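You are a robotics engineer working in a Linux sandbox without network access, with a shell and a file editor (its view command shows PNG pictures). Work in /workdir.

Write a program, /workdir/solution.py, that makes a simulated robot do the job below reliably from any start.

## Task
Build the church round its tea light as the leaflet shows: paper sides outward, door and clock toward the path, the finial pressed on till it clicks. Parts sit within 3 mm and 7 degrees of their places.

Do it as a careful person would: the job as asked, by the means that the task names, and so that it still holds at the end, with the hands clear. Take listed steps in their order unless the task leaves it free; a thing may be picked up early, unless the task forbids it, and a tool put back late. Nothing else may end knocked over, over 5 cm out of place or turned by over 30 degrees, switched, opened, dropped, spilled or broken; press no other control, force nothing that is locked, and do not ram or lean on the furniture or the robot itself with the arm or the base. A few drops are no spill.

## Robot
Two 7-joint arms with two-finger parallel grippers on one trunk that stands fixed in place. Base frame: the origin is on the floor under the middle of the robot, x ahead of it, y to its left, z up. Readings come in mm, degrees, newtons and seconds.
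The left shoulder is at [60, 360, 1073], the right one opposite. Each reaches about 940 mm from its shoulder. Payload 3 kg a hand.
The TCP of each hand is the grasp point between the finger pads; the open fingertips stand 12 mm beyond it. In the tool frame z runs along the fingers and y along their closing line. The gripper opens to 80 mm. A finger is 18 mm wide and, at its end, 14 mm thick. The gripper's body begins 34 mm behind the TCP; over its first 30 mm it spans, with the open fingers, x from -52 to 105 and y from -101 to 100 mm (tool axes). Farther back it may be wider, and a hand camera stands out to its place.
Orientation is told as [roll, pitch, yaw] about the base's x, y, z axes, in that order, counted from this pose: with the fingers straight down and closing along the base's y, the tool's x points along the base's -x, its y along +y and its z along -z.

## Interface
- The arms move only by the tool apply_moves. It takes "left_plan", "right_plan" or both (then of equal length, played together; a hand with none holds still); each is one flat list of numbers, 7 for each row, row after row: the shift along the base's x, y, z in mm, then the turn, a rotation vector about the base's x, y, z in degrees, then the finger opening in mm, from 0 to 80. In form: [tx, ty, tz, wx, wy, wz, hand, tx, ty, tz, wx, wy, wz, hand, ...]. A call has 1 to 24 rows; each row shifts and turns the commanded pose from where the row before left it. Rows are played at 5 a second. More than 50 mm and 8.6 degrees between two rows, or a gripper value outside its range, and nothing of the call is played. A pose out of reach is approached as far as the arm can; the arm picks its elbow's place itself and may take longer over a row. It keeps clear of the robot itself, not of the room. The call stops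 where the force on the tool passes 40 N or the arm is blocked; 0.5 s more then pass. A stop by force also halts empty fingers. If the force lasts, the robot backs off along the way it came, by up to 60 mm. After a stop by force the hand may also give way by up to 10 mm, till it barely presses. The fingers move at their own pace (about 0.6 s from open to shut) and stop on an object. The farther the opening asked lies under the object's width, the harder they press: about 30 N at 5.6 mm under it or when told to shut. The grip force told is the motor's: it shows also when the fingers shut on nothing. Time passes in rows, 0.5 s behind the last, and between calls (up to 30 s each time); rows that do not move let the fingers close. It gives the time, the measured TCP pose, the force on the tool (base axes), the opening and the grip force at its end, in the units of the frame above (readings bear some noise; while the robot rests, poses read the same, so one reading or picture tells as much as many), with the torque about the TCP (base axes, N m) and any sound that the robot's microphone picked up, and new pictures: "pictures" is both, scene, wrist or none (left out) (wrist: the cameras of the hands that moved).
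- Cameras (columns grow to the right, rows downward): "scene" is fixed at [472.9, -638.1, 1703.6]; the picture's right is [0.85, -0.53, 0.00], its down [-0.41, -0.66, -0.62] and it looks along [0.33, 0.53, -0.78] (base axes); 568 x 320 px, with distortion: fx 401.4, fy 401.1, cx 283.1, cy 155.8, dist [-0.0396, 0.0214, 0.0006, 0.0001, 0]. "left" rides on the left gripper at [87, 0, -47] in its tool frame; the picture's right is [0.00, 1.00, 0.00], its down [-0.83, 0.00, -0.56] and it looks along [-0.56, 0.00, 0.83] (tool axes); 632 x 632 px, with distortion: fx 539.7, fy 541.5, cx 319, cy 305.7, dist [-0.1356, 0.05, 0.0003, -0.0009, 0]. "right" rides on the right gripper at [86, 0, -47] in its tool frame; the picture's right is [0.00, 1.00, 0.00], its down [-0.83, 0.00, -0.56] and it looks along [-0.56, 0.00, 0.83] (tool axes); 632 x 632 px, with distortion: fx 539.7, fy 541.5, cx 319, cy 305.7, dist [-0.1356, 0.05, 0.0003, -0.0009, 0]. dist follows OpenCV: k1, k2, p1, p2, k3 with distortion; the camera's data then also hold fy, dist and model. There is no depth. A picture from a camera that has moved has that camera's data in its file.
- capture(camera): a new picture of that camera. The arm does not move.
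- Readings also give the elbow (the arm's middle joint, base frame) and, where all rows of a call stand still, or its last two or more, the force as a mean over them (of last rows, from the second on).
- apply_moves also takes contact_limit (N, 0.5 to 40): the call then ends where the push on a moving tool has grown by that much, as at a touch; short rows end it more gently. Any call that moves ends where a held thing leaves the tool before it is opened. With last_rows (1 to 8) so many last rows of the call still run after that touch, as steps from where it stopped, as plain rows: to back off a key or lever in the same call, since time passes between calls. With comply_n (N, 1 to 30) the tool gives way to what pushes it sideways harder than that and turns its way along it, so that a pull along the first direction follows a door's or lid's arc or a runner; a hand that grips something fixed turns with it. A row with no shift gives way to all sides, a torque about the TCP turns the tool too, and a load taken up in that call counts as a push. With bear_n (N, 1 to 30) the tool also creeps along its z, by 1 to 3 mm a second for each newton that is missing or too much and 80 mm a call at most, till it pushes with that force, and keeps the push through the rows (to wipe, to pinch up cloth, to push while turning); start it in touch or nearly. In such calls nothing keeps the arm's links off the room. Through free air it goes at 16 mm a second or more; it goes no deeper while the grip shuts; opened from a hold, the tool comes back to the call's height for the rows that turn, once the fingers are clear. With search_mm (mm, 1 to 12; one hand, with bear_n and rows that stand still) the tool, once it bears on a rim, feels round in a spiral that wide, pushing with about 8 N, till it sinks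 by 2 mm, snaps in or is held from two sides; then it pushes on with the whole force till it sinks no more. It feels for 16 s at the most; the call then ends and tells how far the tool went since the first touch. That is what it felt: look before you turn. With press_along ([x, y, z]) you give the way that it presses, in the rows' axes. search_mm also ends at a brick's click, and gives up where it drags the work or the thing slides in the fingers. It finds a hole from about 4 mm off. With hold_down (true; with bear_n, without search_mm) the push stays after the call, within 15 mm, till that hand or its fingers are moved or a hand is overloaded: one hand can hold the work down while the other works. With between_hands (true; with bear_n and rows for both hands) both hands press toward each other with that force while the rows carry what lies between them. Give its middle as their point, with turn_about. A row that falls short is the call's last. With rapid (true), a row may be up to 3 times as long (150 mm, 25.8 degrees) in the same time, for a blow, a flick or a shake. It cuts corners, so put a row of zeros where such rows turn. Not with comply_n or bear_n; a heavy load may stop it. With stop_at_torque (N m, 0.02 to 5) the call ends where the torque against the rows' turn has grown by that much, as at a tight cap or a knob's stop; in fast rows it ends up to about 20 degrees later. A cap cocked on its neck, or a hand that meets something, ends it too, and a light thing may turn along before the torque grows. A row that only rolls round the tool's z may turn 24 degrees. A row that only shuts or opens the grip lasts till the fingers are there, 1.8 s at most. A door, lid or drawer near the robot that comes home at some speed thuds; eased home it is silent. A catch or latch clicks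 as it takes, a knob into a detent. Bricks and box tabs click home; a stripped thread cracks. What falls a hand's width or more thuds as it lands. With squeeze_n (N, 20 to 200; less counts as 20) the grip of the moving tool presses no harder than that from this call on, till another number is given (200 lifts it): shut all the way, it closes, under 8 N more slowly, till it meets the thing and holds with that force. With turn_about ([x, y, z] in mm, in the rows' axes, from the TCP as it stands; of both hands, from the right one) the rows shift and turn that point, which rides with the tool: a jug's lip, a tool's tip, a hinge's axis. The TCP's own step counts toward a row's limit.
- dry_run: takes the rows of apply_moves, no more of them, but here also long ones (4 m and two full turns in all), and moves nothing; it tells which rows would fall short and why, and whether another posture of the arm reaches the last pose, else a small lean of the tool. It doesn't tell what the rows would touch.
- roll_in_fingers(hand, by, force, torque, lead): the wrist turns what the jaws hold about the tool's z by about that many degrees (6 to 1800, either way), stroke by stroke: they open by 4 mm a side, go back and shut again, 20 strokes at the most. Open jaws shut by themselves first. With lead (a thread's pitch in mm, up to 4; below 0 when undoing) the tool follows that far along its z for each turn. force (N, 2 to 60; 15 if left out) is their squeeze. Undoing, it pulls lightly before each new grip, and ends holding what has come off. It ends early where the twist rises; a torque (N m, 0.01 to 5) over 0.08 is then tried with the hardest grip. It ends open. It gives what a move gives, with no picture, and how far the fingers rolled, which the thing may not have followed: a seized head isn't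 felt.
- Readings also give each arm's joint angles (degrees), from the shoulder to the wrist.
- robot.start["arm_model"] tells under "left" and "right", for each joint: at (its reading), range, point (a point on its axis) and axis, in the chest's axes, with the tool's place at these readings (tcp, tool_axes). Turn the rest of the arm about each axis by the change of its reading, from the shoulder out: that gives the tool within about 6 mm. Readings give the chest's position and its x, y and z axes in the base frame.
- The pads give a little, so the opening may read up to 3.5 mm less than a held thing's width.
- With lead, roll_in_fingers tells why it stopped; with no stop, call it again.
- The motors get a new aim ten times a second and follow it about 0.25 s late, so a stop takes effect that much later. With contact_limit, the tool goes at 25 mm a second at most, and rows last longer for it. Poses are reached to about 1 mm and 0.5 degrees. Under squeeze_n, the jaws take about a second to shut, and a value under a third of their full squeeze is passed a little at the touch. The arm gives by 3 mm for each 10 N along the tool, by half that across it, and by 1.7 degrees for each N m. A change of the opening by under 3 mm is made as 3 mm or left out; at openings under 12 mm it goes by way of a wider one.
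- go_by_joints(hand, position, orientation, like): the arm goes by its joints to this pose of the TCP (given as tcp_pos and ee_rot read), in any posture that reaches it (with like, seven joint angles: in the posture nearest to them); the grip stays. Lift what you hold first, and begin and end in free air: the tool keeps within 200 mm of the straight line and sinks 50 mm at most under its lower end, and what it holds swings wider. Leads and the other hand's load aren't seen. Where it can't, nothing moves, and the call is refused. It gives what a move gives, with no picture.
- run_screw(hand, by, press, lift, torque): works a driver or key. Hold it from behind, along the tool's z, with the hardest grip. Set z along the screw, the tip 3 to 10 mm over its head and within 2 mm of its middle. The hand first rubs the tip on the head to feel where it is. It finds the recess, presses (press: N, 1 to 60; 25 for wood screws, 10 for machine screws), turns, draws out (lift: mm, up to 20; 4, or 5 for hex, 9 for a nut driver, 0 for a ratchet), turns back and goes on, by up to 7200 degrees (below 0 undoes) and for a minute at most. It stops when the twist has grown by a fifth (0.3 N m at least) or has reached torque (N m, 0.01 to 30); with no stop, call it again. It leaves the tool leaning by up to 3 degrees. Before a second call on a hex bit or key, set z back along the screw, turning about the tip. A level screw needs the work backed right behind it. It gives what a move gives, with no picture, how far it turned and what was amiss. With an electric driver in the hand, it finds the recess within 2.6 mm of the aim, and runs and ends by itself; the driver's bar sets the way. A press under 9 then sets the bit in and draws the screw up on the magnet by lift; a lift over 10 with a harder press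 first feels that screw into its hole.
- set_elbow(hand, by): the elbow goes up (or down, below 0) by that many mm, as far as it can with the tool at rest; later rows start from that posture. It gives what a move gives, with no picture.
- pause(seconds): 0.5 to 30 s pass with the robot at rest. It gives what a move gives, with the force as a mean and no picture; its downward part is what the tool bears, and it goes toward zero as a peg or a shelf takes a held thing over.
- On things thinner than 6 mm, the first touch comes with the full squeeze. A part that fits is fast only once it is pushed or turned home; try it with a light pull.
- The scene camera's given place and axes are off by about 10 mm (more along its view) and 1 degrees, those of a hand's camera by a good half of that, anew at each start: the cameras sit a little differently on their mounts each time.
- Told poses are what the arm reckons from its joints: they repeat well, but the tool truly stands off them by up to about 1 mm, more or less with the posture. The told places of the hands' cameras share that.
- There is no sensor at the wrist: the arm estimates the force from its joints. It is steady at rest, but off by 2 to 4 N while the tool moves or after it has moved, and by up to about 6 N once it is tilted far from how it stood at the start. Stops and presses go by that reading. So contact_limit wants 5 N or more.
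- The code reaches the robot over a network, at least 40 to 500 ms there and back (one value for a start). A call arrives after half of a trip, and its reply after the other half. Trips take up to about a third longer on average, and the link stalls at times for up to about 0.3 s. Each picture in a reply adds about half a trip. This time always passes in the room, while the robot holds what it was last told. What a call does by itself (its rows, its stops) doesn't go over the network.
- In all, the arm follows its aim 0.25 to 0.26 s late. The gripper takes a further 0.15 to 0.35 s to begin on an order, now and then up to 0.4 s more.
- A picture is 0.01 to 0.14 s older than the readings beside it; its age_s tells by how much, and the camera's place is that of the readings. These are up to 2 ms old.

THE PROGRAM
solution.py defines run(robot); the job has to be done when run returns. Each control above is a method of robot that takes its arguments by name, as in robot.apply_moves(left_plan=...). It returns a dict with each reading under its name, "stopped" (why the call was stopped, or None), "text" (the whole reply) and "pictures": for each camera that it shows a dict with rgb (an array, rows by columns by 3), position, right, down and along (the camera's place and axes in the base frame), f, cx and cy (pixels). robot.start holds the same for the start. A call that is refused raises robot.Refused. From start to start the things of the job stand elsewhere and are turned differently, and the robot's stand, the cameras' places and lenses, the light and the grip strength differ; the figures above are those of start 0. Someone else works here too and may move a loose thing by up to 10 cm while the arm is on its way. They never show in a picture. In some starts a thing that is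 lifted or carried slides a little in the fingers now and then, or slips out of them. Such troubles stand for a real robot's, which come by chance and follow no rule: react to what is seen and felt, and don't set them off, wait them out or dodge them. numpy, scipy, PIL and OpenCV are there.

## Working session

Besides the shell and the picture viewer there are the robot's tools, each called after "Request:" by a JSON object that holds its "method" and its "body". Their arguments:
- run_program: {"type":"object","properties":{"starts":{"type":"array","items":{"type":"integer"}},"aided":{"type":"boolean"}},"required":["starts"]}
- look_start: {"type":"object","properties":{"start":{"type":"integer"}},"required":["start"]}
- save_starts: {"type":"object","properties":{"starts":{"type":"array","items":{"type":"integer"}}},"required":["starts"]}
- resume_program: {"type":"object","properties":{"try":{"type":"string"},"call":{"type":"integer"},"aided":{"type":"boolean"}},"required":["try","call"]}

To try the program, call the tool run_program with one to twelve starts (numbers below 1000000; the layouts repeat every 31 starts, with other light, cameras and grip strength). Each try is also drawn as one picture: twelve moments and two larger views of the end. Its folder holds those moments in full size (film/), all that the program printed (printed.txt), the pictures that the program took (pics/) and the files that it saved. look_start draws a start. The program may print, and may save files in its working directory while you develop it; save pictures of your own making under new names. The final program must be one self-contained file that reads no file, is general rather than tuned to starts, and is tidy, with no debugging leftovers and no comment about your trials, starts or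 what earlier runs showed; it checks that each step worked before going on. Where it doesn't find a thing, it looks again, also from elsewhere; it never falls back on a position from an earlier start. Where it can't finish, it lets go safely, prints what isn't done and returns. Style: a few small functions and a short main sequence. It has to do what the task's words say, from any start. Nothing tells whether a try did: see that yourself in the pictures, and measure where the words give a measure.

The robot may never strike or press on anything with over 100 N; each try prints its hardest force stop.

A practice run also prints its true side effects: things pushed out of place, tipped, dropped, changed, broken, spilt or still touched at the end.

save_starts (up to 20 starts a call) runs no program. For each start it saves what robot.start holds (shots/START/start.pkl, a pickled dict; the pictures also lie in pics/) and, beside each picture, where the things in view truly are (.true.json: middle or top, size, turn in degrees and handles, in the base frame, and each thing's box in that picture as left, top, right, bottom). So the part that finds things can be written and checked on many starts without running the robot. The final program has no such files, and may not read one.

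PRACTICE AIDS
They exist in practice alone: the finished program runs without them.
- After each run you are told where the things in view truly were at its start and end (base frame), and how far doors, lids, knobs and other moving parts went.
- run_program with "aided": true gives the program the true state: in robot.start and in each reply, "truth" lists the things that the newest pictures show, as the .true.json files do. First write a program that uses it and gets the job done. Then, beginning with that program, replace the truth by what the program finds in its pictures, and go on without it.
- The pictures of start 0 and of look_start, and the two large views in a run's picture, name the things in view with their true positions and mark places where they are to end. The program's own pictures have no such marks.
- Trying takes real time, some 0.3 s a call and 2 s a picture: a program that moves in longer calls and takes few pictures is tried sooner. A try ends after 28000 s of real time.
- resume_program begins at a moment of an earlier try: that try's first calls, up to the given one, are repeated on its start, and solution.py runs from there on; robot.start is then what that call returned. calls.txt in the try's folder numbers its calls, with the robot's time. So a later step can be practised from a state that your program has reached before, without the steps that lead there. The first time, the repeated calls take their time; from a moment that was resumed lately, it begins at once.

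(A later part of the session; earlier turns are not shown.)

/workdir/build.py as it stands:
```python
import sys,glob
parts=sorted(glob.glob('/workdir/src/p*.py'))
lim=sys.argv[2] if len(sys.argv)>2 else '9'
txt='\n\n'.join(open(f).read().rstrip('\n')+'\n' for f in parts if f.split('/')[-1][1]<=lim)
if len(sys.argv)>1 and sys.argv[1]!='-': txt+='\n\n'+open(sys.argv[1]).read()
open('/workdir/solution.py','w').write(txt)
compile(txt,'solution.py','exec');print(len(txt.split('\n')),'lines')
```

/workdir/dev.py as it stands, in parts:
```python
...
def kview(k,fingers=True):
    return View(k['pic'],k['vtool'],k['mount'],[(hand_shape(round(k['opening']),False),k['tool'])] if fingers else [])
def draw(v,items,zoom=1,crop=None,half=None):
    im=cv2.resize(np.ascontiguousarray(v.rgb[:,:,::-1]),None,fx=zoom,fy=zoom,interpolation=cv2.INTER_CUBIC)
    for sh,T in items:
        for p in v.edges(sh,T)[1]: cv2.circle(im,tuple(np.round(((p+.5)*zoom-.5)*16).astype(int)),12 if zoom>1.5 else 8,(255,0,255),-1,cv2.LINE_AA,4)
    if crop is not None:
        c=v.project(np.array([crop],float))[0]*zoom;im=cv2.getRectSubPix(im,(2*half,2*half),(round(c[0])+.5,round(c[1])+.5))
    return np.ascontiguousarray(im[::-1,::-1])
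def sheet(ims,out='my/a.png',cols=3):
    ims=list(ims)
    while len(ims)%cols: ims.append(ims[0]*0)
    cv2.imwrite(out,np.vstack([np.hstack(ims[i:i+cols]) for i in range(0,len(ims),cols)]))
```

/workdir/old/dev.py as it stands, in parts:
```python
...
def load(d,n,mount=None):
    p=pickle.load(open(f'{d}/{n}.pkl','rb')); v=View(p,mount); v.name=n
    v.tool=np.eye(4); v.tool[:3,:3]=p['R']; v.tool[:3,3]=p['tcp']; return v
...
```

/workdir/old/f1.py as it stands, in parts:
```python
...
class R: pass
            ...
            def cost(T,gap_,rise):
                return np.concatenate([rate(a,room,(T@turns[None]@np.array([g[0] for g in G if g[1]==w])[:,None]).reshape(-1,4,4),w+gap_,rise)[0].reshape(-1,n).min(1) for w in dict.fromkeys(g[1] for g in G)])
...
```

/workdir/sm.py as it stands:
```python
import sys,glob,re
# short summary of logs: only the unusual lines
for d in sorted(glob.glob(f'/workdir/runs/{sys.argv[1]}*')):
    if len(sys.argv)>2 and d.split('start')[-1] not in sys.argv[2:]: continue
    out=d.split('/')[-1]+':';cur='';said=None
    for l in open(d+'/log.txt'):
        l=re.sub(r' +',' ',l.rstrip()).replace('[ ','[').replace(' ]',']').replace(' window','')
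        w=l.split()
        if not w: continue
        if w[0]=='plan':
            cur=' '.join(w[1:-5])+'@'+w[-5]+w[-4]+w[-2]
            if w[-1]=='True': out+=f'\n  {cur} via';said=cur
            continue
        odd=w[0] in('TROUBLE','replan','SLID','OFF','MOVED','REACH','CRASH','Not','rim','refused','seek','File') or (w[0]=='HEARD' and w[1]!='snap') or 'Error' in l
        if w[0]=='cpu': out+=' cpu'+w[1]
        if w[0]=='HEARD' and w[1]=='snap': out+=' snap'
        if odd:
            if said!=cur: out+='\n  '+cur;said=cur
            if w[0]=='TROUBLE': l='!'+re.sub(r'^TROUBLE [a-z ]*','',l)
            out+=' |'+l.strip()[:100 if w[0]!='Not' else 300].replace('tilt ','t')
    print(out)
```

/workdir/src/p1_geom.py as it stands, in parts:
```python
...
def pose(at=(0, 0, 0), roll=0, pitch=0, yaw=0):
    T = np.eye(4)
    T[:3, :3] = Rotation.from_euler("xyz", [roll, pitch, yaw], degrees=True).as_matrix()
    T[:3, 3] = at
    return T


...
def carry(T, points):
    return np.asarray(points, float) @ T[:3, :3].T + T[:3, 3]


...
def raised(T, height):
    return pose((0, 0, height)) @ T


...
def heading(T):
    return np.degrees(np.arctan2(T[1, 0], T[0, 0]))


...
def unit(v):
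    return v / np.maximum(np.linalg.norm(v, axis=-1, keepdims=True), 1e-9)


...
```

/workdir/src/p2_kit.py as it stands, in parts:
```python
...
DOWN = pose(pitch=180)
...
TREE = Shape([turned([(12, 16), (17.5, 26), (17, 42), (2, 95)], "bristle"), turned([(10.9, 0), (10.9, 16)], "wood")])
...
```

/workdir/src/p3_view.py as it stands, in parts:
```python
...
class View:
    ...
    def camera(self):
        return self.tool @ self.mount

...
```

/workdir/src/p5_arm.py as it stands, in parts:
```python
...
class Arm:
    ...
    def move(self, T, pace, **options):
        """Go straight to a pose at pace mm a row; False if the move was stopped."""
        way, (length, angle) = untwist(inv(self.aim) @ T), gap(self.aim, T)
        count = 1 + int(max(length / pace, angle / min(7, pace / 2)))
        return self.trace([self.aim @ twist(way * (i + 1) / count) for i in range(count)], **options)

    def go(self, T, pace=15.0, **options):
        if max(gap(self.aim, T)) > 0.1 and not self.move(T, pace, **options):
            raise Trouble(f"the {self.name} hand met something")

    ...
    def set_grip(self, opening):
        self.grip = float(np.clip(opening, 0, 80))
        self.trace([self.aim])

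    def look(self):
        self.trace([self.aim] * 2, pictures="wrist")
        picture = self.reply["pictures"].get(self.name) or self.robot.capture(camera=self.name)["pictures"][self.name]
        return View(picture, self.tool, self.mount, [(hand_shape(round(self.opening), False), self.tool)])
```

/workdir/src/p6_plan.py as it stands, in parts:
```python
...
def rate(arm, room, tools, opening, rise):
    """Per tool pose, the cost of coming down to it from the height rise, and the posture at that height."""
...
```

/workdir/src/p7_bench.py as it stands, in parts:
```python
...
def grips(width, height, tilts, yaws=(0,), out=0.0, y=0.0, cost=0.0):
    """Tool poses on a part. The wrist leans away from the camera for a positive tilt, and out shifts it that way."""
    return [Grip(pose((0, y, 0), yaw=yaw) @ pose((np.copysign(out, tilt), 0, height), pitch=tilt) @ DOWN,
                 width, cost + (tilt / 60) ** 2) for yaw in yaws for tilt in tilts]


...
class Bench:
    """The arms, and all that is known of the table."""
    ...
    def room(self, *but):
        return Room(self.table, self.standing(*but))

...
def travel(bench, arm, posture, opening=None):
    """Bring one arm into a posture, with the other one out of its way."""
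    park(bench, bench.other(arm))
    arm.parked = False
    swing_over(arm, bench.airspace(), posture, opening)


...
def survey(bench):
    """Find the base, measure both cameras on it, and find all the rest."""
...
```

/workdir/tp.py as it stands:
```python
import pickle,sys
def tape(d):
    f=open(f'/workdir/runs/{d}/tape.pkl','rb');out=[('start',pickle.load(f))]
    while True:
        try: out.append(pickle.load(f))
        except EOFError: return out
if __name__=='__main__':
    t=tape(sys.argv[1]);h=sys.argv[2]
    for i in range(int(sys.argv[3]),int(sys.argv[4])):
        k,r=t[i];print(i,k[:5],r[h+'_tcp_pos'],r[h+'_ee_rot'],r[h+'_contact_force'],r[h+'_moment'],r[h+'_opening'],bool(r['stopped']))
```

Request:
{"method": "run_program", "body": {"starts": [99,101,107,108,110,112,113,114,116,119], "aided": true}}

```text
start 99: the program ran to its end; ended at 928 s after 605 calls; force stops 0; side effects: none; picture: runs/025_start99/film.png
truly, at the start (base frame, mm): church base middle [652.0, -32.0, 951.0], turned -90.0 degrees; battery tea light middle [900.0, -295.0, 928.0], turned -150.0 degrees; window wall middle [646.0, 192.0, 949.0], turned -97.0 degrees; window wall middle [687.0, 187.0, 949.0], turned -97.0 degrees; red door gable middle [729.0, 181.0, 975.0], turned -97.0 degrees; blue window gable middle [771.0, 176.0, 975.0], turned -97.0 degrees; church roof middle [716.0, -270.0, 955.0], turned -126.0 degrees; clock block middle [587.0, -275.0, 929.0], turned -82.0 degrees; belfry middle [578.0, -357.0, 934.0], turned -90.0 degrees; spire middle [651.0, -376.0, 941.0], turned -78.0 degrees; snowy tree middle [854.0, 234.0, 957.0], turned -166.0 degrees; snowy tree middle [788.0, 297.0, 957.0], turned 53.0 degrees; finial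 middle [801.0, -427.0, 919.0], turned 68.0 degrees; wall holder middle [708.0, 184.0, 919.0], turned -97.0 degrees; house ornament middle [552.0, 354.0, 919.0], turned -40.0 degrees
truly, at the end (base frame, mm): church base middle [652.0, -32.0, 951.0], turned -90.0 degrees; window wall middle [651.0, 16.0, 963.0], turned -180.0 degrees; red door gable middle [600.0, -32.0, 989.0], turned -90.0 degrees; church roof middle [653.0, -32.0, 1040.0], turned -90.0 degrees; clock block middle [628.0, -32.0, 1097.0], turned -90.0 degrees; belfry middle [628.0, -32.0, 1132.0], turned -90.0 degrees; spire middle [628.0, -32.0, 1179.0], turned 90.0 degrees; snowy tree middle [621.0, 66.0, 970.0], turned 104.0 degrees; snowy tree middle [622.0, -130.0, 970.0], turned 109.0 degrees; finial middle [628.0, -32.0, 1218.0], turned -48.0 degrees
truly, parts that move: red mailer right inner wall turns from 90 (shut) to 0 (open) degrees: 0 at the start, 0 to 0 on the way, 0 at the end; red mailer front wall turns from 90 (shut) to 0 (open) degrees: 0 at the start, 0 to 0 on the way, 0 at the end; red mailer right front ear turns from 90 (shut) to 0 (open) degrees: -0 at the start, -0 to -0 on the way, -0 at the end; red mailer right outer wall turns from 90 (shut) to 0 (open) degrees: -0 at the start, -0 to -0 on the way, -0 at the end; red mailer right wall top turns from 90 (shut) to 0 (open) degrees: 0 at the start, 0 to 0 on the way, 0 at the end

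start 101: the program ran to its end; ended at 1035 s after 693 calls; force stops 0; side effects: none; picture: runs/025_start101/film.png
truly, at the start (base frame, mm): church base middle [723.0, -32.0, 951.0], turned -90.0 degrees; battery tea light middle [648.0, -208.0, 928.0], turned -50.0 degrees; window wall middle [748.0, 191.0, 949.0], turned -79.0 degrees; window wall middle [789.0, 200.0, 949.0], turned -79.0 degrees; red door gable middle [830.0, 208.0, 975.0], turned -79.0 degrees; blue window gable middle [871.0, 216.0, 975.0], turned -79.0 degrees; church roof middle [772.0, -256.0, 955.0], turned -90.0 degrees; clock block middle [657.0, -316.0, 929.0], turned 38.0 degrees; belfry middle [787.0, -418.0, 934.0], turned -118.0 degrees; spire middle [702.0, -391.0, 941.0], turned 47.0 degrees; snowy tree middle [639.0, 262.0, 957.0], turned -145.0 degrees; snowy tree middle [880.0, 412.0, 957.0], turned 119.0 degrees; finial middle [793.0, -495.0, 919.0], turned -60.0 degrees; wall holder middle [810.0, 204.0, 919.0], turned -79.0 degrees; house ornament middle [622.0, 354.0, 919.0], turned -40.0 degrees; glitter tin middle [691.0, 422.0, 919.0], turned -45.0 degrees
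truly, at the end (base frame, mm): church base middle [723.0, -32.0, 951.0], turned -90.0 degrees; window wall middle [723.0, 16.0, 963.0], turned -180.0 degrees; red door gable middle [671.0, -32.0, 989.0], turned -90.0 degrees; church roof middle [722.0, -32.0, 1040.0], turned -90.0 degrees; clock block middle [697.0, -32.0, 1097.0], turned -90.0 degrees; belfry middle [697.0, -32.0, 1132.0], turned -90.0 degrees; spire middle [697.0, -31.0, 1179.0], turned -90.0 degrees; snowy tree middle [693.0, -130.0, 970.0], turned -100.0 degrees; snowy tree middle [693.0, 66.0, 970.0], turned 13.0 degrees; finial middle [697.0, -31.0, 1218.0], turned -54.0 degrees; red mailer front wall middle [395.0, 558.0, 911.0], turned to 0.0 degrees (shut 90.0, open 0.0); red mailer right front ear middle [480.0, 475.0, 911.0], turned to -0.0 degrees (shut 90.0, open 0.0); red mailer middle [457.0, 620.0, 911.0], turned -45.0 degrees; red mailer right outer wall middle [551.0, 526.0, 911.0], turned to -0.0 degrees (shut 90.0, open 0.0)
truly, parts that move: red mailer front wall turns from 90 (shut) to 0 (open) degrees: 0 at the start, 0 to 0 on the way, 0 at the end; red mailer right front ear turns from 90 (shut) to 0 (open) degrees: -0 at the start, -0 to -0 on the way, -0 at the end; red mailer right inner wall turns from 90 (shut) to 0 (open) degrees: 0 at the start, 0 to 0 on the way, 0 at the end; red mailer right wall top turns from 90 (shut) to 0 (open) degrees: 0 at the start, 0 to 0 on the way, 0 at the end; red mailer left front ear turns from 90 (shut) to 0 (open) degrees: -0 at the start, -0 to -0 on the way, -0 at the end; red mailer right outer wall turns from 90 (shut) to 0 (open) degrees: -0 at the start, -0 to -0 on the way, -0 at the end; red mailer right back ear turns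 from 90 (shut) to 0 (open) degrees: 0 at the start, 0 to 0 on the way, 0 at the end

start 107: the program ran to its end; ended at 1345 s after 818 calls; force stops 0; side effects: none; picture: runs/025_start107/film.png
truly, at the start (base frame, mm): church base middle [652.0, -32.0, 951.0], turned -90.0 degrees; battery tea light middle [577.0, -199.0, 928.0], turned -41.0 degrees; window wall middle [589.0, 178.0, 949.0], turned -90.0 degrees; window wall middle [631.0, 178.0, 949.0], turned -90.0 degrees; red door gable middle [673.0, 178.0, 975.0], turned -90.0 degrees; blue window gable middle [715.0, 178.0, 975.0], turned -90.0 degrees; church roof middle [705.0, -244.0, 955.0], turned -90.0 degrees; clock block middle [622.0, -336.0, 929.0], turned -135.0 degrees; belfry middle [879.0, -309.0, 934.0], turned 73.0 degrees; spire middle [778.0, -453.0, 941.0], turned -109.0 degrees; snowy tree middle [891.0, 271.0, 957.0], turned -126.0 degrees; snowy tree middle [811.0, 277.0, 957.0], turned 140.0 degrees; finial middle [775.0, -152.0, 919.0], turned -50.0 degrees; wall holder middle [652.0, 178.0, 919.0], turned -90.0 degrees; house ornament middle [551.0, 354.0, 919.0], turned -40.0 degrees; glitter tin middle [620.0, 422.0, 919.0], turned -45.0 degrees
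truly, at the end (base frame, mm): church base middle [652.0, -32.0, 951.0], turned -90.0 degrees; battery tea light middle [652.0, -31.0, 941.0], turned -162.0 degrees; window wall middle [652.0, -80.0, 963.0], turned 0.0 degrees; window wall middle [652.0, 16.0, 963.0], turned -180.0 degrees; red door gable middle [600.0, -31.0, 989.0], turned -90.0 degrees; blue window gable middle [704.0, -31.0, 989.0], turned 90.0 degrees; church roof middle [653.0, -31.0, 1040.0], turned -90.0 degrees; clock block middle [628.0, -32.0, 1097.0], turned -90.0 degrees; belfry middle [632.0, -32.0, 1125.0], turned -89.0 degrees; spire middle [627.0, -32.0, 1173.0], turned -89.0 degrees; snowy tree middle [891.0, 271.0, 957.0], turned -126.0 degrees; snowy tree middle [811.0, 277.0, 957.0], turned 140.0 degrees; finial middle [775.0, -152.0, 919.0], turned -50.0 degrees; red mailer front wall middle [325.0, 558.0, 911.0], turned to 0.0 degrees (shut 90.0, open 0.0); red mailer right front ear middle [409.0, 475.0, 911.0], turned to -0.0 degrees (shut 90.0, open 0.0); red mailer right outer wall middle [480.0, 527.0, 911.0], turned to -0.0 degrees (shut 90.0, open 0.0)
truly, parts that move: red mailer front wall turns from 90 (shut) to 0 (open) degrees: 0 at the start, 0 to 0 on the way, 0 at the end; red mailer right front ear turns from 90 (shut) to 0 (open) degrees: -0 at the start, -0 to -0 on the way, -0 at the end; red mailer right outer wall turns from 90 (shut) to 0 (open) degrees: -0 at the start, -0 to -0 on the way, -0 at the end; red mailer right inner wall turns from 90 (shut) to 0 (open) degrees: 0 at the start, 0 to 0 on the way, 0 at the end; red mailer right wall top turns from 90 (shut) to 0 (open) degrees: 0 at the start, 0 to 0 on the way, 0 at the end

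start 108: the program ran to its end; ended at 165 s after 71 calls; force stops 0; side effects: none; picture: runs/025_start108/film.png
truly, at the start (base frame, mm): church base middle [723.0, -32.0, 951.0], turned -90.0 degrees; battery tea light middle [749.0, -378.0, 928.0], turned -21.0 degrees; window wall middle [719.0, 183.0, 949.0], turned -110.0 degrees; window wall middle [758.0, 169.0, 949.0], turned -110.0 degrees; red door gable middle [798.0, 154.0, 975.0], turned -110.0 degrees; blue window gable middle [837.0, 139.0, 975.0], turned -110.0 degrees; church roof middle [862.0, -318.0, 955.0], turned -38.0 degrees; clock block middle [813.0, -462.0, 929.0], turned -32.0 degrees; belfry middle [662.0, -349.0, 934.0], turned 86.0 degrees; spire middle [755.0, -263.0, 941.0], turned -85.0 degrees; snowy tree middle [754.0, 364.0, 957.0], turned -132.0 degrees; snowy tree middle [843.0, 296.0, 957.0], turned -157.0 degrees; finial middle [728.0, -433.0, 919.0], turned 115.0 degrees; wall holder middle [778.0, 161.0, 919.0], turned -110.0 degrees; house ornament middle [622.0, 354.0, 919.0], turned -40.0 degrees; glitter tin middle [691.0, 422.0, 919.0], turned -45.0 degrees
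truly, at the end (base frame, mm): church base middle [723.0, -32.0, 951.0], turned -90.0 degrees; battery tea light middle [749.0, -378.0, 928.0], turned -21.0 degrees; window wall middle [719.0, 183.0, 949.0], turned -110.0 degrees; window wall middle [758.0, 169.0, 949.0], turned -110.0 degrees; red door gable middle [798.0, 154.0, 975.0], turned -110.0 degrees; blue window gable middle [837.0, 139.0, 975.0], turned -110.0 degrees; church roof middle [862.0, -318.0, 955.0], turned -38.0 degrees; clock block middle [813.0, -462.0, 929.0], turned -32.0 degrees; belfry middle [662.0, -349.0, 934.0], turned 86.0 degrees; spire middle [755.0, -263.0, 941.0], turned -85.0 degrees; snowy tree middle [754.0, 364.0, 957.0], turned -132.0 degrees; snowy tree middle [843.0, 296.0, 957.0], turned -157.0 degrees; finial middle [728.0, -433.0, 919.0], turned 115.0 degrees; red mailer front wall middle [395.0, 558.0, 911.0], turned to 0.0 degrees (shut 90.0, open 0.0); red mailer left front ear middle [312.0, 643.0, 911.0], turned to -0.0 degrees (shut 90.0, open 0.0); red mailer right front ear middle [480.0, 475.0, 911.0], turned to -0.0 degrees (shut 90.0, open 0.0)
truly, parts that move: red mailer front wall turns from 90 (shut) to 0 (open) degrees: 0 at the start, 0 to 0 on the way, 0 at the end; red mailer right front ear turns from 90 (shut) to 0 (open) degrees: -0 at the start, -0 to -0 on the way, -0 at the end; red mailer right inner wall turns from 90 (shut) to 0 (open) degrees: 0 at the start, 0 to 0 on the way, 0 at the end; red mailer left front ear turns from 90 (shut) to 0 (open) degrees: -0 at the start, -0 to -0 on the way, -0 at the end

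start 110: the program ran to its end; ended at 979 s after 561 calls; force stops 0; side effects: none; picture: runs/025_start110/film.png
truly, at the start (base frame, mm): church base middle [687.0, -67.0, 951.0], turned -90.0 degrees; battery tea light middle [620.0, -252.0, 928.0], turned -51.0 degrees; window wall middle [655.0, 147.0, 949.0], turned -92.0 degrees; window wall middle [697.0, 146.0, 949.0], turned -92.0 degrees; red door gable middle [739.0, 145.0, 975.0], turned -92.0 degrees; blue window gable middle [781.0, 144.0, 975.0], turned -92.0 degrees; church roof middle [792.0, -301.0, 955.0], turned -77.0 degrees; clock block middle [827.0, -452.0, 929.0], turned 22.0 degrees; belfry middle [699.0, -429.0, 934.0], turned -28.0 degrees; spire middle [794.0, -503.0, 941.0], turned 62.0 degrees; snowy tree middle [724.0, 352.0, 957.0], turned -9.0 degrees; snowy tree middle [940.0, 248.0, 957.0], turned -70.0 degrees; finial middle [638.0, -342.0, 919.0], turned 95.0 degrees; wall holder middle [718.0, 145.0, 919.0], turned -92.0 degrees; house ornament middle [587.0, 318.0, 919.0], turned -40.0 degrees
truly, at the end (base frame, mm): church base middle [687.0, -67.0, 951.0], turned -90.0 degrees; window wall middle [688.0, -19.0, 963.0], turned 180.0 degrees; red door gable middle [635.0, -67.0, 989.0], turned -90.0 degrees; church roof middle [687.0, -67.0, 1040.0], turned -90.0 degrees; clock block middle [663.0, -67.0, 1097.0], turned -90.0 degrees; belfry middle [663.0, -67.0, 1132.0], turned 0.0 degrees; spire middle [663.0, -68.0, 1179.0], turned 90.0 degrees; snowy tree middle [657.0, -166.0, 970.0], turned 35.0 degrees; snowy tree middle [657.0, 31.0, 970.0], turned -177.0 degrees; finial middle [663.0, -68.0, 1218.0], turned -56.0 degrees
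truly, parts that move: red mailer right inner wall turns from 90 (shut) to 0 (open) degrees: 0 at the start, 0 to 0 on the way, 0 at the end; red mailer right front ear turns from 90 (shut) to 0 (open) degrees: -0 at the start, -0 to -0 on the way, -0 at the end; red mailer front wall turns from 90 (shut) to 0 (open) degrees: 0 at the start, 0 to 0 on the way, 0 at the end; red mailer left front ear turns from 90 (shut) to 0 (open) degrees: -0 at the start, -0 to -0 on the way, -0 at the end

start 112: the program ran to its end; ended at 812 s after 536 calls; force stops 0; side effects: none; picture: runs/025_start112/film.png
truly, at the start (base frame, mm): church base middle [338.0, -483.0, 951.0], turned -135.0 degrees; battery tea light middle [171.0, -559.0, 928.0], turned -90.0 degrees; window wall middle [456.0, -286.0, 949.0], turned -146.0 degrees; window wall middle [480.0, -321.0, 949.0], turned -146.0 degrees; red door gable middle [503.0, -355.0, 975.0], turned -146.0 degrees; blue window gable middle [527.0, -390.0, 975.0], turned -146.0 degrees; church roof middle [267.0, -682.0, 955.0], turned -140.0 degrees; clock block middle [286.0, -826.0, 929.0], turned 119.0 degrees; belfry middle [163.0, -858.0, 934.0], turned -171.0 degrees; spire middle [90.0, -638.0, 941.0], turned -28.0 degrees; snowy tree middle [738.0, -358.0, 957.0], turned -83.0 degrees; snowy tree middle [630.0, -305.0, 957.0], turned -43.0 degrees; finial middle [125.0, -746.0, 925.0], turned -117.0 degrees; house ornament middle [540.0, -140.0, 919.0], turned -85.0 degrees; leaflet middle [565.0, -726.0, 1043.0], turned -121.0 degrees; red mailer right front ear middle [525.0, 46.0, 911.0], turned to -0.0 degrees (shut 90.0, open 0.0)
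truly, at the end (base frame, mm): church base middle [338.0, -483.0, 951.0], turned -135.0 degrees; window wall middle [372.0, -450.0, 963.0], turned 135.0 degrees; window wall middle [305.0, -517.0, 963.0], turned -45.0 degrees; church roof middle [339.0, -484.0, 1040.0], turned -135.0 degrees; clock block middle [321.0, -466.0, 1097.0], turned -136.0 degrees; belfry middle [321.0, -466.0, 1132.0], turned -136.0 degrees; spire middle [322.0, -466.0, 1179.0], turned 44.0 degrees; snowy tree middle [247.0, -531.0, 970.0], turned 98.0 degrees; snowy tree middle [387.0, -392.0, 970.0], turned -14.0 degrees; finial middle [322.0, -466.0, 1218.0], turned -72.0 degrees; leaflet middle [565.0, -726.0, 1043.0], turned -121.0 degrees
truly, parts that move: red mailer right front ear turns from 90 (shut) to 0 (open) degrees: -0 at the start, -0 to -0 on the way, -0 at the end; red mailer right inner wall turns from 90 (shut) to 0 (open) degrees: 0 at the start, 0 to 0 on the way, 0 at the end; red mailer left front ear turns from 90 (shut) to 0 (open) degrees: -0 at the start, -0 to -0 on the way, -0 at the end; red mailer left outer wall turns from 90 (shut) to 0 (open) degrees: -0 at the start, -0 to -0 on the way, -0 at the end

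start 113: the program ran to its end; ended at 1015 s after 622 calls; force stops 0; side effects: none; picture: runs/025_start113/film.png
truly, at the start (base frame, mm): church base middle [652.0, -32.0, 951.0], turned -90.0 degrees; battery tea light middle [587.0, -204.0, 928.0], turned -45.0 degrees; window wall middle [653.0, 202.0, 949.0], turned -108.0 degrees; window wall middle [693.0, 189.0, 949.0], turned -108.0 degrees; red door gable middle [733.0, 176.0, 975.0], turned -108.0 degrees; blue window gable middle [773.0, 162.0, 975.0], turned -108.0 degrees; church roof middle [717.0, -245.0, 955.0], turned -81.0 degrees; clock block middle [597.0, -300.0, 929.0], turned -83.0 degrees; belfry middle [828.0, -325.0, 934.0], turned 92.0 degrees; spire middle [660.0, -371.0, 941.0], turned 65.0 degrees; snowy tree middle [832.0, 289.0, 957.0], turned 171.0 degrees; snowy tree middle [752.0, 371.0, 957.0], turned 131.0 degrees; finial middle [700.0, -420.0, 919.0], turned 90.0 degrees; wall holder middle [713.0, 182.0, 919.0], turned -108.0 degrees; house ornament middle [551.0, 354.0, 919.0], turned -40.0 degrees
truly, at the end (base frame, mm): church base middle [652.0, -32.0, 951.0], turned -90.0 degrees; window wall middle [652.0, -80.0, 963.0], turned 0.0 degrees; window wall middle [652.0, 17.0, 963.0], turned 180.0 degrees; blue window gable middle [704.0, -31.0, 989.0], turned 90.0 degrees; church roof middle [653.0, -31.0, 1040.0], turned -90.0 degrees; clock block middle [628.0, -31.0, 1097.0], turned -90.0 degrees; belfry middle [628.0, -32.0, 1132.0], turned 0.0 degrees; spire middle [627.0, -32.0, 1179.0], turned -90.0 degrees; snowy tree middle [622.0, 67.0, 970.0], turned 66.0 degrees; snowy tree middle [622.0, -130.0, 970.0], turned -176.0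 degrees; finial middle [627.0, -32.0, 1218.0], turned -84.0 degrees; red mailer front wall middle [325.0, 558.0, 911.0], turned to 0.0 degrees (shut 90.0, open 0.0); red mailer right front ear middle [409.0, 475.0, 911.0], turned to -0.0 degrees (shut 90.0, open 0.0); red mailer middle [387.0, 620.0, 911.0], turned -45.0 degrees; red mailer right outer wall middle [480.0, 527.0, 911.0], turned to -0.0 degrees (shut 90.0, open 0.0); red mailer left front ear middle [241.0, 643.0, 911.0], turned to -0.0 degrees (shut 90.0, open 0.0)
truly, parts that move: red mailer right inner wall turns from 90 (shut) to 0 (open) degrees: 0 at the start, 0 to 0 on the way, 0 at the end; red mailer right wall top turns from 90 (shut) to 0 (open) degrees: 0 at the start, 0 to 0 on the way, 0 at the end; red mailer right outer wall turns from 90 (shut) to 0 (open) degrees: -0 at the start, -0 to -0 on the way, -0 at the end; red mailer left outer wall turns from 90 (shut) to 0 (open) degrees: -0 at the start, -0 to -0 on the way, -0 at the end; red mailer front wall turns from 90 (shut) to 0 (open) degrees: 0 at the start, 0 to 0 on the way, 0 at the end; red mailer right front ear turns from 90 (shut) to 0 (open) degrees: -0 at the start, -0 to -0 on the way, -0 at the end; red mailer left front ear turns from 90 (shut) to 0 (open) degrees: -0 at the start, -0 to -0 on the way, -0 at the end

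start 114: the program ran to its end; ended at 986 s after 612 calls; force stops 0; side effects: none; picture: runs/025_start114/film.png
truly, at the start (base frame, mm): church base middle [723.0, -102.0, 951.0], turned -90.0 degrees; battery tea light middle [658.0, -274.0, 928.0], turned -45.0 degrees; window wall middle [659.0, 108.0, 949.0], turned -90.0 degrees; window wall middle [701.0, 108.0, 949.0], turned -90.0 degrees; red door gable middle [743.0, 108.0, 975.0], turned -90.0 degrees; blue window gable middle [785.0, 108.0, 975.0], turned -90.0 degrees; church roof middle [789.0, -301.0, 955.0], turned -85.0 degrees; clock block middle [843.0, -535.0, 929.0], turned -56.0 degrees; belfry middle [624.0, -323.0, 934.0], turned -53.0 degrees; spire middle [871.0, -469.0, 941.0], turned -93.0 degrees; snowy tree middle [843.0, 282.0, 957.0], turned -62.0 degrees; snowy tree middle [738.0, 297.0, 957.0], turned -101.0 degrees; finial middle [797.0, -500.0, 919.0], turned 49.0 degrees; wall holder middle [722.0, 108.0, 919.0], turned -90.0 degrees; house ornament middle [622.0, 283.0, 919.0], turned -40.0 degrees
truly, at the end (base frame, mm): church base middle [723.0, -102.0, 951.0], turned -90.0 degrees; window wall middle [723.0, -150.0, 963.0], turned 0.0 degrees; window wall middle [723.0, -54.0, 963.0], turned 180.0 degrees; red door gable middle [670.0, -102.0, 989.0], turned -90.0 degrees; church roof middle [723.0, -102.0, 1040.0], turned -90.0 degrees; clock block middle [698.0, -102.0, 1097.0], turned -91.0 degrees; belfry middle [698.0, -101.0, 1132.0], turned 90.0 degrees; spire middle [698.0, -101.0, 1179.0], turned -89.0 degrees; snowy tree middle [692.0, -4.0, 970.0], turned -168.0 degrees; snowy tree middle [692.0, -200.0, 970.0], turned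 -58.0 degrees; finial middle [698.0, -101.0, 1218.0], turned -57.0 degrees; red mailer front wall middle [395.0, 488.0, 911.0], turned to 0.0 degrees (shut 90.0, open 0.0); red mailer middle [457.0, 550.0, 911.0], turned -45.0 degrees; red mailer right front ear middle [480.0, 404.0, 911.0], turned to -0.0 degrees (shut 90.0, open 0.0); red mailer back wall middle [520.0, 612.0, 911.0], turned to -0.0 degrees (shut 90.0, open 0.0)
truly, parts that move: red mailer front wall turns from 90 (shut) to 0 (open) degrees: 0 at the start, 0 to 0 on the way, 0 at the end; red mailer back wall turns from 90 (shut) to 0 (open) degrees: -0 at the start, -0 to -0 on the way, -0 at the end; red mailer right inner wall turns from 90 (shut) to 0 (open) degrees: 0 at the start, 0 to 0 on the way, 0 at the end; red mailer right front ear turns from 90 (shut) to 0 (open) degrees: -0 at the start, -0 to -0 on the way, -0 at the end; red mailer right back ear turns from 90 (shut) to 0 (open) degrees: 0 at the start, 0 to 0 on the way, 0 at the end; red mailer right lid wing turns from 90 (shut) to 0 (open) degrees: 0 at the start, 0 to 0 on the way, 0 at the end; red mailer right wall top turns from 90 (shut) to 0 (open) degrees: 0 at the start, 0 to 0 on the way, 0 at the end; red mailer right outer wall turns from 90 (shut) to 0 (open) degrees: -0 at the start, -0 to -0 on the way, -0 at the end

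start 116: the program ran to its end; ended at 853 s after 542 calls; force stops 0; side effects: none; picture: runs/025_start116/film.png
truly, at the start (base frame, mm): church base middle [652.0, -32.0, 951.0], turned -90.0 degrees; battery tea light middle [587.0, -204.0, 928.0], turned -45.0 degrees; window wall middle [612.0, 216.0, 949.0], turned -96.0 degrees; window wall middle [653.0, 212.0, 949.0], turned -96.0 degrees; red door gable middle [695.0, 207.0, 975.0], turned -96.0 degrees; blue window gable middle [737.0, 202.0, 975.0], turned -96.0 degrees; church roof middle [705.0, -244.0, 955.0], turned -90.0 degrees; clock block middle [584.0, -288.0, 929.0], turned -75.0 degrees; belfry middle [756.0, -372.0, 934.0], turned 144.0 degrees; spire middle [854.0, -282.0, 941.0], turned -64.0 degrees; snowy tree middle [735.0, 399.0, 957.0], turned 98.0 degrees; snowy tree middle [785.0, 306.0, 957.0], turned -61.0 degrees; finial middle [807.0, -442.0, 919.0], turned 65.0 degrees; wall holder middle [674.0, 209.0, 919.0], turned -96.0 degrees; house ornament middle [552.0, 354.0, 919.0], turned -40.0 degrees; glitter tin middle [620.0, 422.0, 919.0], turned -45.0 degrees
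truly, at the end (base frame, mm): church base middle [652.0, -32.0, 951.0], turned -90.0 degrees; window wall middle [652.0, -80.0, 963.0], turned 0.0 degrees; window wall middle [651.0, 16.0, 963.0], turned 180.0 degrees; red door gable middle [600.0, -32.0, 989.0], turned -90.0 degrees; church roof middle [652.0, -32.0, 1040.0], turned -90.0 degrees; clock block middle [627.0, -32.0, 1097.0], turned -90.0 degrees; belfry middle [627.0, -32.0, 1132.0], turned -90.0 degrees; spire middle [627.0, -32.0, 1179.0], turned -90.0 degrees; snowy tree middle [621.0, -130.0, 970.0], turned 160.0 degrees; snowy tree middle [622.0, 67.0, 970.0], turned -166.0 degrees; finial middle [627.0, -32.0, 1218.0], turned -42.0 degrees; red mailer front wall middle [325.0, 558.0, 911.0], turned to 0.0 degrees (shut 90.0, open 0.0); red mailer right front ear middle [410.0, 475.0, 911.0], turned to -0.0 degrees (shut 90.0, open 0.0); red mailer middle [387.0, 620.0, 911.0], turned -45.0 degrees; red mailer right outer wall middle [480.0, 526.0, 911.0], turned to -0.0 degrees (shut 90.0, open 0.0); red mailer left front ear middle [242.0, 643.0, 911.0], turned to -0.0 degrees (shut 90.0, open 0.0)
truly, parts that move: red mailer front wall turns from 90 (shut) to 0 (open) degrees: 0 at the start, 0 to 0 on the way, 0 at the end; red mailer right front ear turns from 90 (shut) to 0 (open) degrees: -0 at the start, -0 to -0 on the way, -0 at the end; red mailer right inner wall turns from 90 (shut) to 0 (open) degrees: 0 at the start, 0 to 0 on the way, 0 at the end; red mailer right wall top turns from 90 (shut) to 0 (open) degrees: 0 at the start, 0 to 0 on the way, 0 at the end; red mailer right outer wall turns from 90 (shut) to 0 (open) degrees: -0 at the start, -0 to -0 on the way, -0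 at the end; red mailer left front ear turns from 90 (shut) to 0 (open) degrees: -0 at the start, -0 to -0 on the way, -0 at the end

start 119: the program ran to its end; ended at 841 s after 544 calls; force stops 0; side effects: none; picture: runs/025_start119/film.png
truly, at the start (base frame, mm): church base middle [652.0, -32.0, 951.0], turned -90.0 degrees; battery tea light middle [558.0, -196.0, 928.0], turned -140.0 degrees; window wall middle [653.0, 182.0, 949.0], turned -101.0 degrees; window wall middle [694.0, 173.0, 949.0], turned -101.0 degrees; red door gable middle [735.0, 165.0, 975.0], turned -101.0 degrees; blue window gable middle [776.0, 157.0, 975.0], turned -101.0 degrees; church roof middle [695.0, -247.0, 955.0], turned -115.0 degrees; clock block middle [597.0, -313.0, 929.0], turned -92.0 degrees; belfry middle [650.0, -382.0, 934.0], turned 47.0 degrees; spire middle [856.0, -408.0, 941.0], turned 151.0 degrees; snowy tree middle [573.0, 244.0, 957.0], turned -26.0 degrees; snowy tree middle [708.0, 363.0, 957.0], turned -128.0 degrees; finial middle [767.0, -380.0, 919.0], turned 88.0 degrees; wall holder middle [714.0, 169.0, 919.0], turned -101.0 degrees; house ornament middle [552.0, 354.0, 919.0], turned -40.0 degrees
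truly, at the end (base frame, mm): church base middle [652.0, -32.0, 951.0], turned -90.0 degrees; church roof middle [653.0, -32.0, 1040.0], turned -90.0 degrees; clock block middle [628.0, -32.0, 1097.0], turned -90.0 degrees; belfry middle [628.0, -32.0, 1132.0], turned 180.0 degrees; spire middle [627.0, -32.0, 1179.0], turned 180.0 degrees; snowy tree middle [622.0, -130.0, 970.0], turned -132.0 degrees; snowy tree middle [622.0, 67.0, 970.0], turned 126.0 degrees; finial middle [627.0, -32.0, 1218.0], turned -40.0 degrees; red mailer front wall middle [325.0, 558.0, 911.0], turned to 0.0 degrees (shut 90.0, open 0.0); red mailer right front ear middle [410.0, 475.0, 911.0], turned to -0.0 degrees (shut 90.0, open 0.0); red mailer middle [387.0, 620.0, 911.0], turned -45.0 degrees; red mailer right outer wall middle [480.0, 526.0, 911.0], turned to -0.0 degrees (shut 90.0, open 0.0); red mailer right wall top middle [507.0, 500.0, 911.0], turned to 0.0 degrees (shut 90.0, open 0.0); red mailer back wall middle [449.0, 682.0, 911.0], turned to -0.0 degrees (shut 90.0, open 0.0); red mailer right inner wall middle [533.0, 474.0, 911.0], turned to 0.0 degrees (shut 90.0, open 0.0); red mailer right back ear middle [532.0, 597.0, 911.0], turned to 0.0 degrees (shut 90.0, open 0.0)
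truly, parts that move: red mailer front wall turns from 90 (shut) to 0 (open) degrees: 0 at the start, 0 to 0 on the way, 0 at the end; red mailer back wall turns from 90 (shut) to 0 (open) degrees: -0 at the start, -0 to -0 on the way, -0 at the end; red mailer right inner wall turns from 90 (shut) to 0 (open) degrees: 0 at the start, 0 to 0 on the way, 0 at the end; red mailer right front ear turns from 90 (shut) to 0 (open) degrees: -0 at the start, -0 to -0 on the way, -0 at the end; red mailer right lid wing turns from 90 (shut) to 0 (open) degrees: 0 at the start, 0 to 0 on the way, 0 at the end; red mailer right outer wall turns from 90 (shut) to 0 (open) degrees: -0 at the start, -0 to -0 on the way, -0 at the end; red mailer right wall top turns from 90 (shut) to 0 (open) degrees: 0 at the start, 0 to 0 on the way, 0 at the end; red mailer right back ear turns from 90 (shut) to 0 (open) degrees: 0 at the start, 0 to 0 on the way, 0 at the end
```

```bash
cd /workdir; python3 sm.py 025
```

```text
025_start101:
  second wall@152l30.0 via
  blue gable@229l38.0 via snap
  first tree@537r35.0 |SLID [0.5 -3.6 0.3] t2 0 |rim 1.25 7.8 |SLID [0.5 -3.7 0.2] t2 0 |rim 1.19 7.4 |SLID [0.6 -4.2 0.5] t2 0 |rim 1.23 7.8 |SLID [0.5 -3.8 -0.] t2 0 |rim 0.84 7.2 |SLID [0.6 -4.5 0.1] t2 0 cpu95
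025_start107:
  blue gable@161l0.0 |!174 it slipped out of the fingers
  blue gable@192l0.0 |SLID [-0.2 -5.3 0.2] t0 0 |rim 0.32 7.5 |SLID [0.6 -5.5 0.4] t0 0 |rim -0.03 7.3 |SLID [0.4 -5.5 0.2] t0 0 |rim 0.2 7.1 |!253 it does not go in |SLID [5.9 0.6 -0.2] t1 0 |replan blue gable 260 0.59 True
  belfry@412r30.0 |!423 it slipped out of the fingers |MOVED belfry [879. -309. 934.] [884. -316. 934.] t0 call 430
  belfry@430r15.0 |HEARD thud 445 |!445 it slipped out of the fingers |MOVED belfry [884. -316. 934.] [854. -330. 927.] t90 call 450 |seek 0.57 [0.3] belfry
  belfry@450r15.0 |!455 the belfry is not where it was
  belfry@463r15.0 |!468 the belfry is not where it was
  belfry@476r15.0 |SLID [7.1 0.3 -6.6] t90 0 |rim 0.22 7.2 |SLID [6.9 1.1 -6.9] t90 0 |rim 0.04 6.9 |SLID [6.4 0.8 -7.] t90 0 |OFF [4. 0.7 -6.6] t90
  spire@540r30.0 |OFF [0.6 -0.2 -6.6] t0
  spire@586r30.0 |OFF [2.5 2.2 -6.6] t0
  spire@629r30.0 |OFF [-0.4 -1.7 -6.6] t0
  spire@672r30.0 |OFF [1.2 2.4 -6.6] t0
  spire@716r30.0 |OFF [2.3 0.3 -6.6] t0
  spire@760r30.0 |OFF [0.5 0.8 -6.6] t0 |!804 it is out of reach |REACH 806 |!806 it is out of reach |REACH 808 |!808 it is out of reach |REACH 810 |!810 it is out of reach |REACH 812 |!812 it is out of reach |REACH 814 |!814 it is out of reach |REACH 816 |!816 it is out of reach |Not done: finial, first tree, second tree (finial: it is out of reach). cpu160
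025_start108:
   |seek 0.59 [] second wall |Not done: tea light, first wall, second wall, blue gable, red door gable, roof, clock block, belfry, spire, finial, first tree, second tree (the front of the blue gable is not to be seen). cpu51
025_start110:
  blue gable@180l15.0 via snap
  second tree@510l35.0 |SLID [-0.1 -0.9 0.1] t2 0 cpu89
025_start112:
  tea light@34r30.0 via |MOVED battery tea light [171. -559. 928.] [206. -785. 928.] t0 call 55
  finial@366r20.0 |rim 0.57 7.3 |rim 0.45 6.8 snap cpu128
025_start113:
  finial@388r75.0 |!399 the fingers did not close on it |MOVED finial [700. -420. 919.] [750. -463. 920.] t94 call 408 snap
  first tree@446l35.0 |SLID [-2.8 -3.5 -0.3] t6 0 |rim 1.72 7.4 |SLID [-3.4 -3.9 0.2] t6 0 |rim 1.73 7.2 |SLID [-3.2 -4.6 0.] t6 0 |rim 1.72 7.3 |SLID [-2.9 -4.5 -0.2] t6 0 |rim 1.39 6.6 |SLID [-2.5 -3.8 0.4] t6 0 |rim 2.16 7.8 |!546 it does not go in |SLID [3.3 -0.6 2.8] t40 35 |replan first tree 554 5.41 False cpu89
025_start114:
  blue gable@180l0.0 via snap
  first tree@475l35.0 via |OFF [-2.7 0.3 -0.9] t0 cpu96
025_start116:
  roof@239r0.0 |!254 it slipped out of the fingers snap cpu92
025_start119:
  clock block@282r0.0 |MOVED clock block [597. -313. 929.] [593. -240. 929.] t0 call 289 |!289 the clock block is not where it was snap cpu85
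025_start99: snap
  first tree@422l35.0 |SLID [-2.8 -4.5 -0.5] t0 0 |rim 0.76 8.2 |SLID [-2.9 -5.4 -0.2] t0 0 |rim 0.85 7.9 |SLID [-3.3 -5. 0.2] t0 0 |rim 0.95 8.1 |SLID [-3.4 -5. -0.3] t1 0 |rim 0.73 7.3 |SLID [-3.2 -5.4 -0.3] t0 0 |rim 0.69 7.8 |!523 it does not go in |SLID [4.3 -0.2 3.3] t35 35 |replan first tree 531 4.67 False cpu84
```

```bash
cd /workdir; cat > t3.py <<'E'
from dev import *
from tp import tape
import os
out=[]
for d in sorted(glob.glob('runs/02[45]_*')):
    K=pickle.load(open(d+'/kept.pkl','rb'));ks=[k for k in K if k['when']=='pick' and 'tree' in k['name']]
    if not ks: continue
    t=tape(d[5:]);pics=[(i,n,r) for i,(c,r) in enumerate(t) if i and r and r.get('pictures') for n in r['pictures']]
    mounts={k['arm']:k['mount'] for k in K}
    for k in ks:
        j=[j for j,(i,n,r) in enumerate(pics) if np.array_equal(r['pictures'][n]['rgb'],k['pic']['rgb'])][0]
        i,n,r=pics[j-1];tool=pose(r[n+'_tcp_pos'],*r[n+'_ee_rot'])@DOWN
        k['aside']=dict(pic=r['pictures'][n],vtool=tool,tool=tool,mount=mounts[n],opening=r[n+'_opening']);k['run']=d[5:];out.append(k)
pickle.dump(out,open('my/trees.pkl','wb'));print(len(out))
E
python3 t3.py; cat > t4.py <<'E'
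from dev import *
ks=pickle.load(open('my/trees.pkl','rb'));ims=[]
for k in ks:
    T=dict(k['things'])[k['name']];c=min((t for t in k['truth'] if t['name']=='snowy tree'),key=lambda t:np.linalg.norm(np.array(t['centre'][:2])-T[:2,3]))['centre']
    va,vh=kview(k['aside']),kview(k);TT=pose([c[0],c[1],T[2,3]])
    ang=lambda v:round(np.degrees(np.arccos(unit(v.camera[:3,3]-TT[:3,3])[2])))
    print(k['run'],k['name'],'err',(T[:2,3]-c[:2]).round(1),'angles',ang(va),ang(vh))
    if np.linalg.norm(T[:2,3]-c[:2])>2.6 and len(ims)<12: ims+=[draw(v,[(TREE,T)],1.6,carry(TT,[0,0,38]),150) for v in(va,vh)]
sheet(ims,cols=4)
E
python3 t4.py
```

```text
24
024_start63 first tree err [ 1.  -0.5] angles 30 5
024_start63 second tree err [-1.3 -0.3] angles 9 12
024_start71 first tree err [ 0.4 -1.4] angles 31 44
024_start71 first tree err [-0.3 -1.6] angles 31 11
024_start71 second tree err [ 2.2 -1.2] angles 9 44
024_start72 first tree err [3.7 1.6] angles 31 13
024_start72 second tree err [2.5 1.1] angles 31 45
025_start101 first tree err [0.1 0.1] angles 29 12
025_start101 second tree err [-0.  2.] angles 7 43
025_start110 first tree err [0.7 0.5] angles 31 12
025_start110 second tree err [-0.4 -0.6] angles 8 11
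025_start112 first tree err [ 0.2 -1. ] angles 31 6
025_start112 second tree err [ 0.9 -0.6] angles 31 12
025_start113 first tree err [1.2 0.7] angles 30 11
025_start113 second tree err [ 0.9 -0.3] angles 31 46
025_start114 first tree err [ 2.3 -0. ] angles 30 11
025_start114 first tree err [-0.5 -1.3] angles 29 44
025_start114 second tree err [ 0.3 -0. ] angles 30 44
025_start116 first tree err [0.4 0.3] angles 31 13
025_start116 second tree err [ 1.1 -0.2] angles 31 43
025_start119 first tree err [-0.8 -0.2] angles 31 10
025_start119 second tree err [ 0.4 -0.3] angles 29 10
025_start99 first tree err [-0.1  0.2] angles 31 11
025_start99 second tree err [-0.1  0.2] angles 31 47
```

View /workdir/my/a.png

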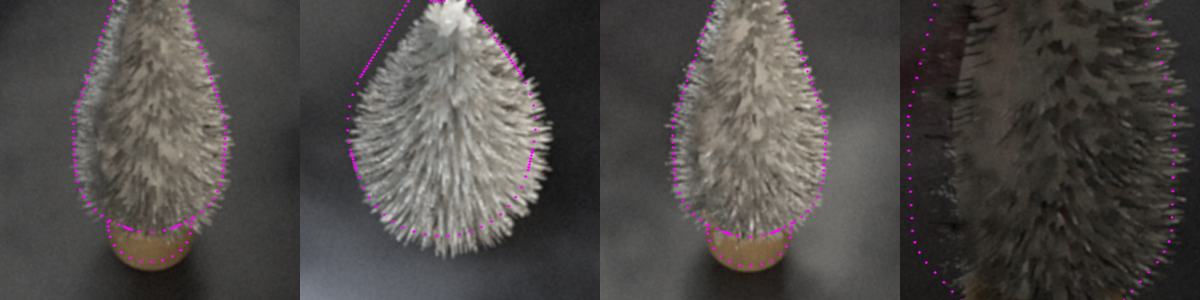

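```bash
cd /workdir; cat > x_tree.py <<'E'
import sys,traceback
sys.stdout=open('log.txt','w',buffering=1)
np.set_printoptions(precision=1,suppress=True,linewidth=250)
def note(*a,**k): pass
keep=note
def tr(arm,p):
    arm.look();return min((t for t in arm.reply['truth'] if t['name']=='snowy tree'),key=lambda t:np.linalg.norm(np.array(t['centre'][:2])-p[:2]))
def job(robot):
    bench=Bench(robot);survey(bench);arm=bench.arms[1]
    thing=min(bench.parts[-2:],key=lambda t:t.T[0,3]);room=bench.room(thing)
    for tilt,z,out in((35,48,3),(35,44,6),(40,42,3),(45,44,0),(45,38,1),(50,35,0),(-35,48,3),(-40,44,2)):
        g=grips(36,z,(tilt,),out=out)[0];line=f'{tilt} {z} {out}:'
        tools=thing.T@thing.turns@g.pose;cost,post=rate(arm,room,tools,52,65)
        for i in np.argsort(cost)[:5]:
            if cost[i]>5: continue
            travel(bench,arm,post[i],52);t=tr(arm,thing.T[:3,3])
            if t['tilt']>5: print(line,'fell');return
            thing.T[:2,3]=t['centre'][:2];T=thing.T@thing.turns[i];tool=T@g.pose
            for h in(45,6,2,0): arm.move(raised(tool,h),5,contact_limit=8)
            a=tr(arm,thing.T[:3,3]);arm.set_grip(0);b=tr(arm,thing.T[:3,3]);o=arm.opening
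            arm.go(raised(tool,40),10);c=tr(arm,thing.T[:3,3])
            f=lambda q,h=0:f"{(np.array(q['centre'])-t['centre']-[0,0,h])@T[:3,:3]}t{q['tilt']}".replace(' ','').replace('.0','')
            g2=lambda q,h=0:' '.join(f'{v:.0f}' for v in (np.array(q['centre'])-t['centre']-[0,0,h])@T[:3,:3])+f" t{q['tilt']}"
            line+=f"\n   yaw{(t['yaw']-heading(T))%360:.0f} down({g2(a)}) shut({g2(b)}) o{o} up({g2(c,arm.tool[2,3]-tool[2,3])})"
            arm.move(raised(tool,.5),3,contact_limit=7);arm.set_grip(52);arm.go(raised(tool,65),10)
        print(line)
def run(robot):
    try: job(robot)
    except Exception: print('CRASH',traceback.format_exc()[-700:])
E
python3 build.py x_tree.py
```

```text
1689 lines
```

Request:
{"method": "run_program", "body": {"starts": [99], "aided": true}}

```text
start 99: the program ran to its end; ended at 1289 s after 814 calls; force stops 0; side effects: none; picture: runs/026_start99/film.png
truly, at the start (base frame, mm): church base middle [652.0, -32.0, 951.0], turned -90.0 degrees; battery tea light middle [900.0, -295.0, 928.0], turned -150.0 degrees; window wall middle [646.0, 192.0, 949.0], turned -97.0 degrees; window wall middle [687.0, 187.0, 949.0], turned -97.0 degrees; red door gable middle [729.0, 181.0, 975.0], turned -97.0 degrees; blue window gable middle [771.0, 176.0, 975.0], turned -97.0 degrees; church roof middle [716.0, -270.0, 955.0], turned -126.0 degrees; clock block middle [587.0, -275.0, 929.0], turned -82.0 degrees; belfry middle [578.0, -357.0, 934.0], turned -90.0 degrees; spire middle [651.0, -376.0, 941.0], turned -78.0 degrees; snowy tree middle [854.0, 234.0, 957.0], turned -166.0 degrees; snowy tree middle [788.0, 297.0, 957.0], turned 53.0 degrees; finial middle [801.0, -427.0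, 919.0], turned 68.0 degrees; wall holder middle [708.0, 184.0, 919.0], turned -97.0 degrees; house ornament middle [552.0, 354.0, 919.0], turned -40.0 degrees
truly, at the end (base frame, mm): church base middle [652.0, -32.0, 951.0], turned -90.0 degrees; battery tea light middle [900.0, -295.0, 928.0], turned -150.0 degrees; window wall middle [646.0, 192.0, 949.0], turned -97.0 degrees; window wall middle [687.0, 187.0, 949.0], turned -97.0 degrees; red door gable middle [729.0, 181.0, 975.0], turned -97.0 degrees; blue window gable middle [771.0, 176.0, 975.0], turned -97.0 degrees; church roof middle [716.0, -270.0, 955.0], turned -126.0 degrees; clock block middle [587.0, -275.0, 929.0], turned -82.0 degrees; belfry middle [578.0, -357.0, 934.0], turned -90.0 degrees; spire middle [651.0, -376.0, 941.0], turned -78.0 degrees; snowy tree middle [854.0, 234.0, 957.0], turned -166.0 degrees; snowy tree middle [789.0, 296.0, 957.0], turned 60.0 degrees; finial middle [801.0, -427.0, 919.0], turned 68.0 degrees; wall holder middle [708.0, 184.0, 919.0], turned -97.0 degrees; house ornament middle [552.0, 354.0, 919.0], turned -40.0 degrees; leaflet middle [947.0, 558.0, 1043.0], turned -45.0 degrees
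truly, parts that move: red mailer right inner wall turns from 90 (shut) to 0 (open) degrees: 0 at the start, 0 to 0 on the way, 0 at the end; red mailer front wall turns from 90 (shut) to 0 (open) degrees: 0 at the start, 0 to 0 on the way, 0 at the end; red mailer right front ear turns from 90 (shut) to 0 (open) degrees: -0 at the start, -0 to -0 on the way, -0 at the end
```

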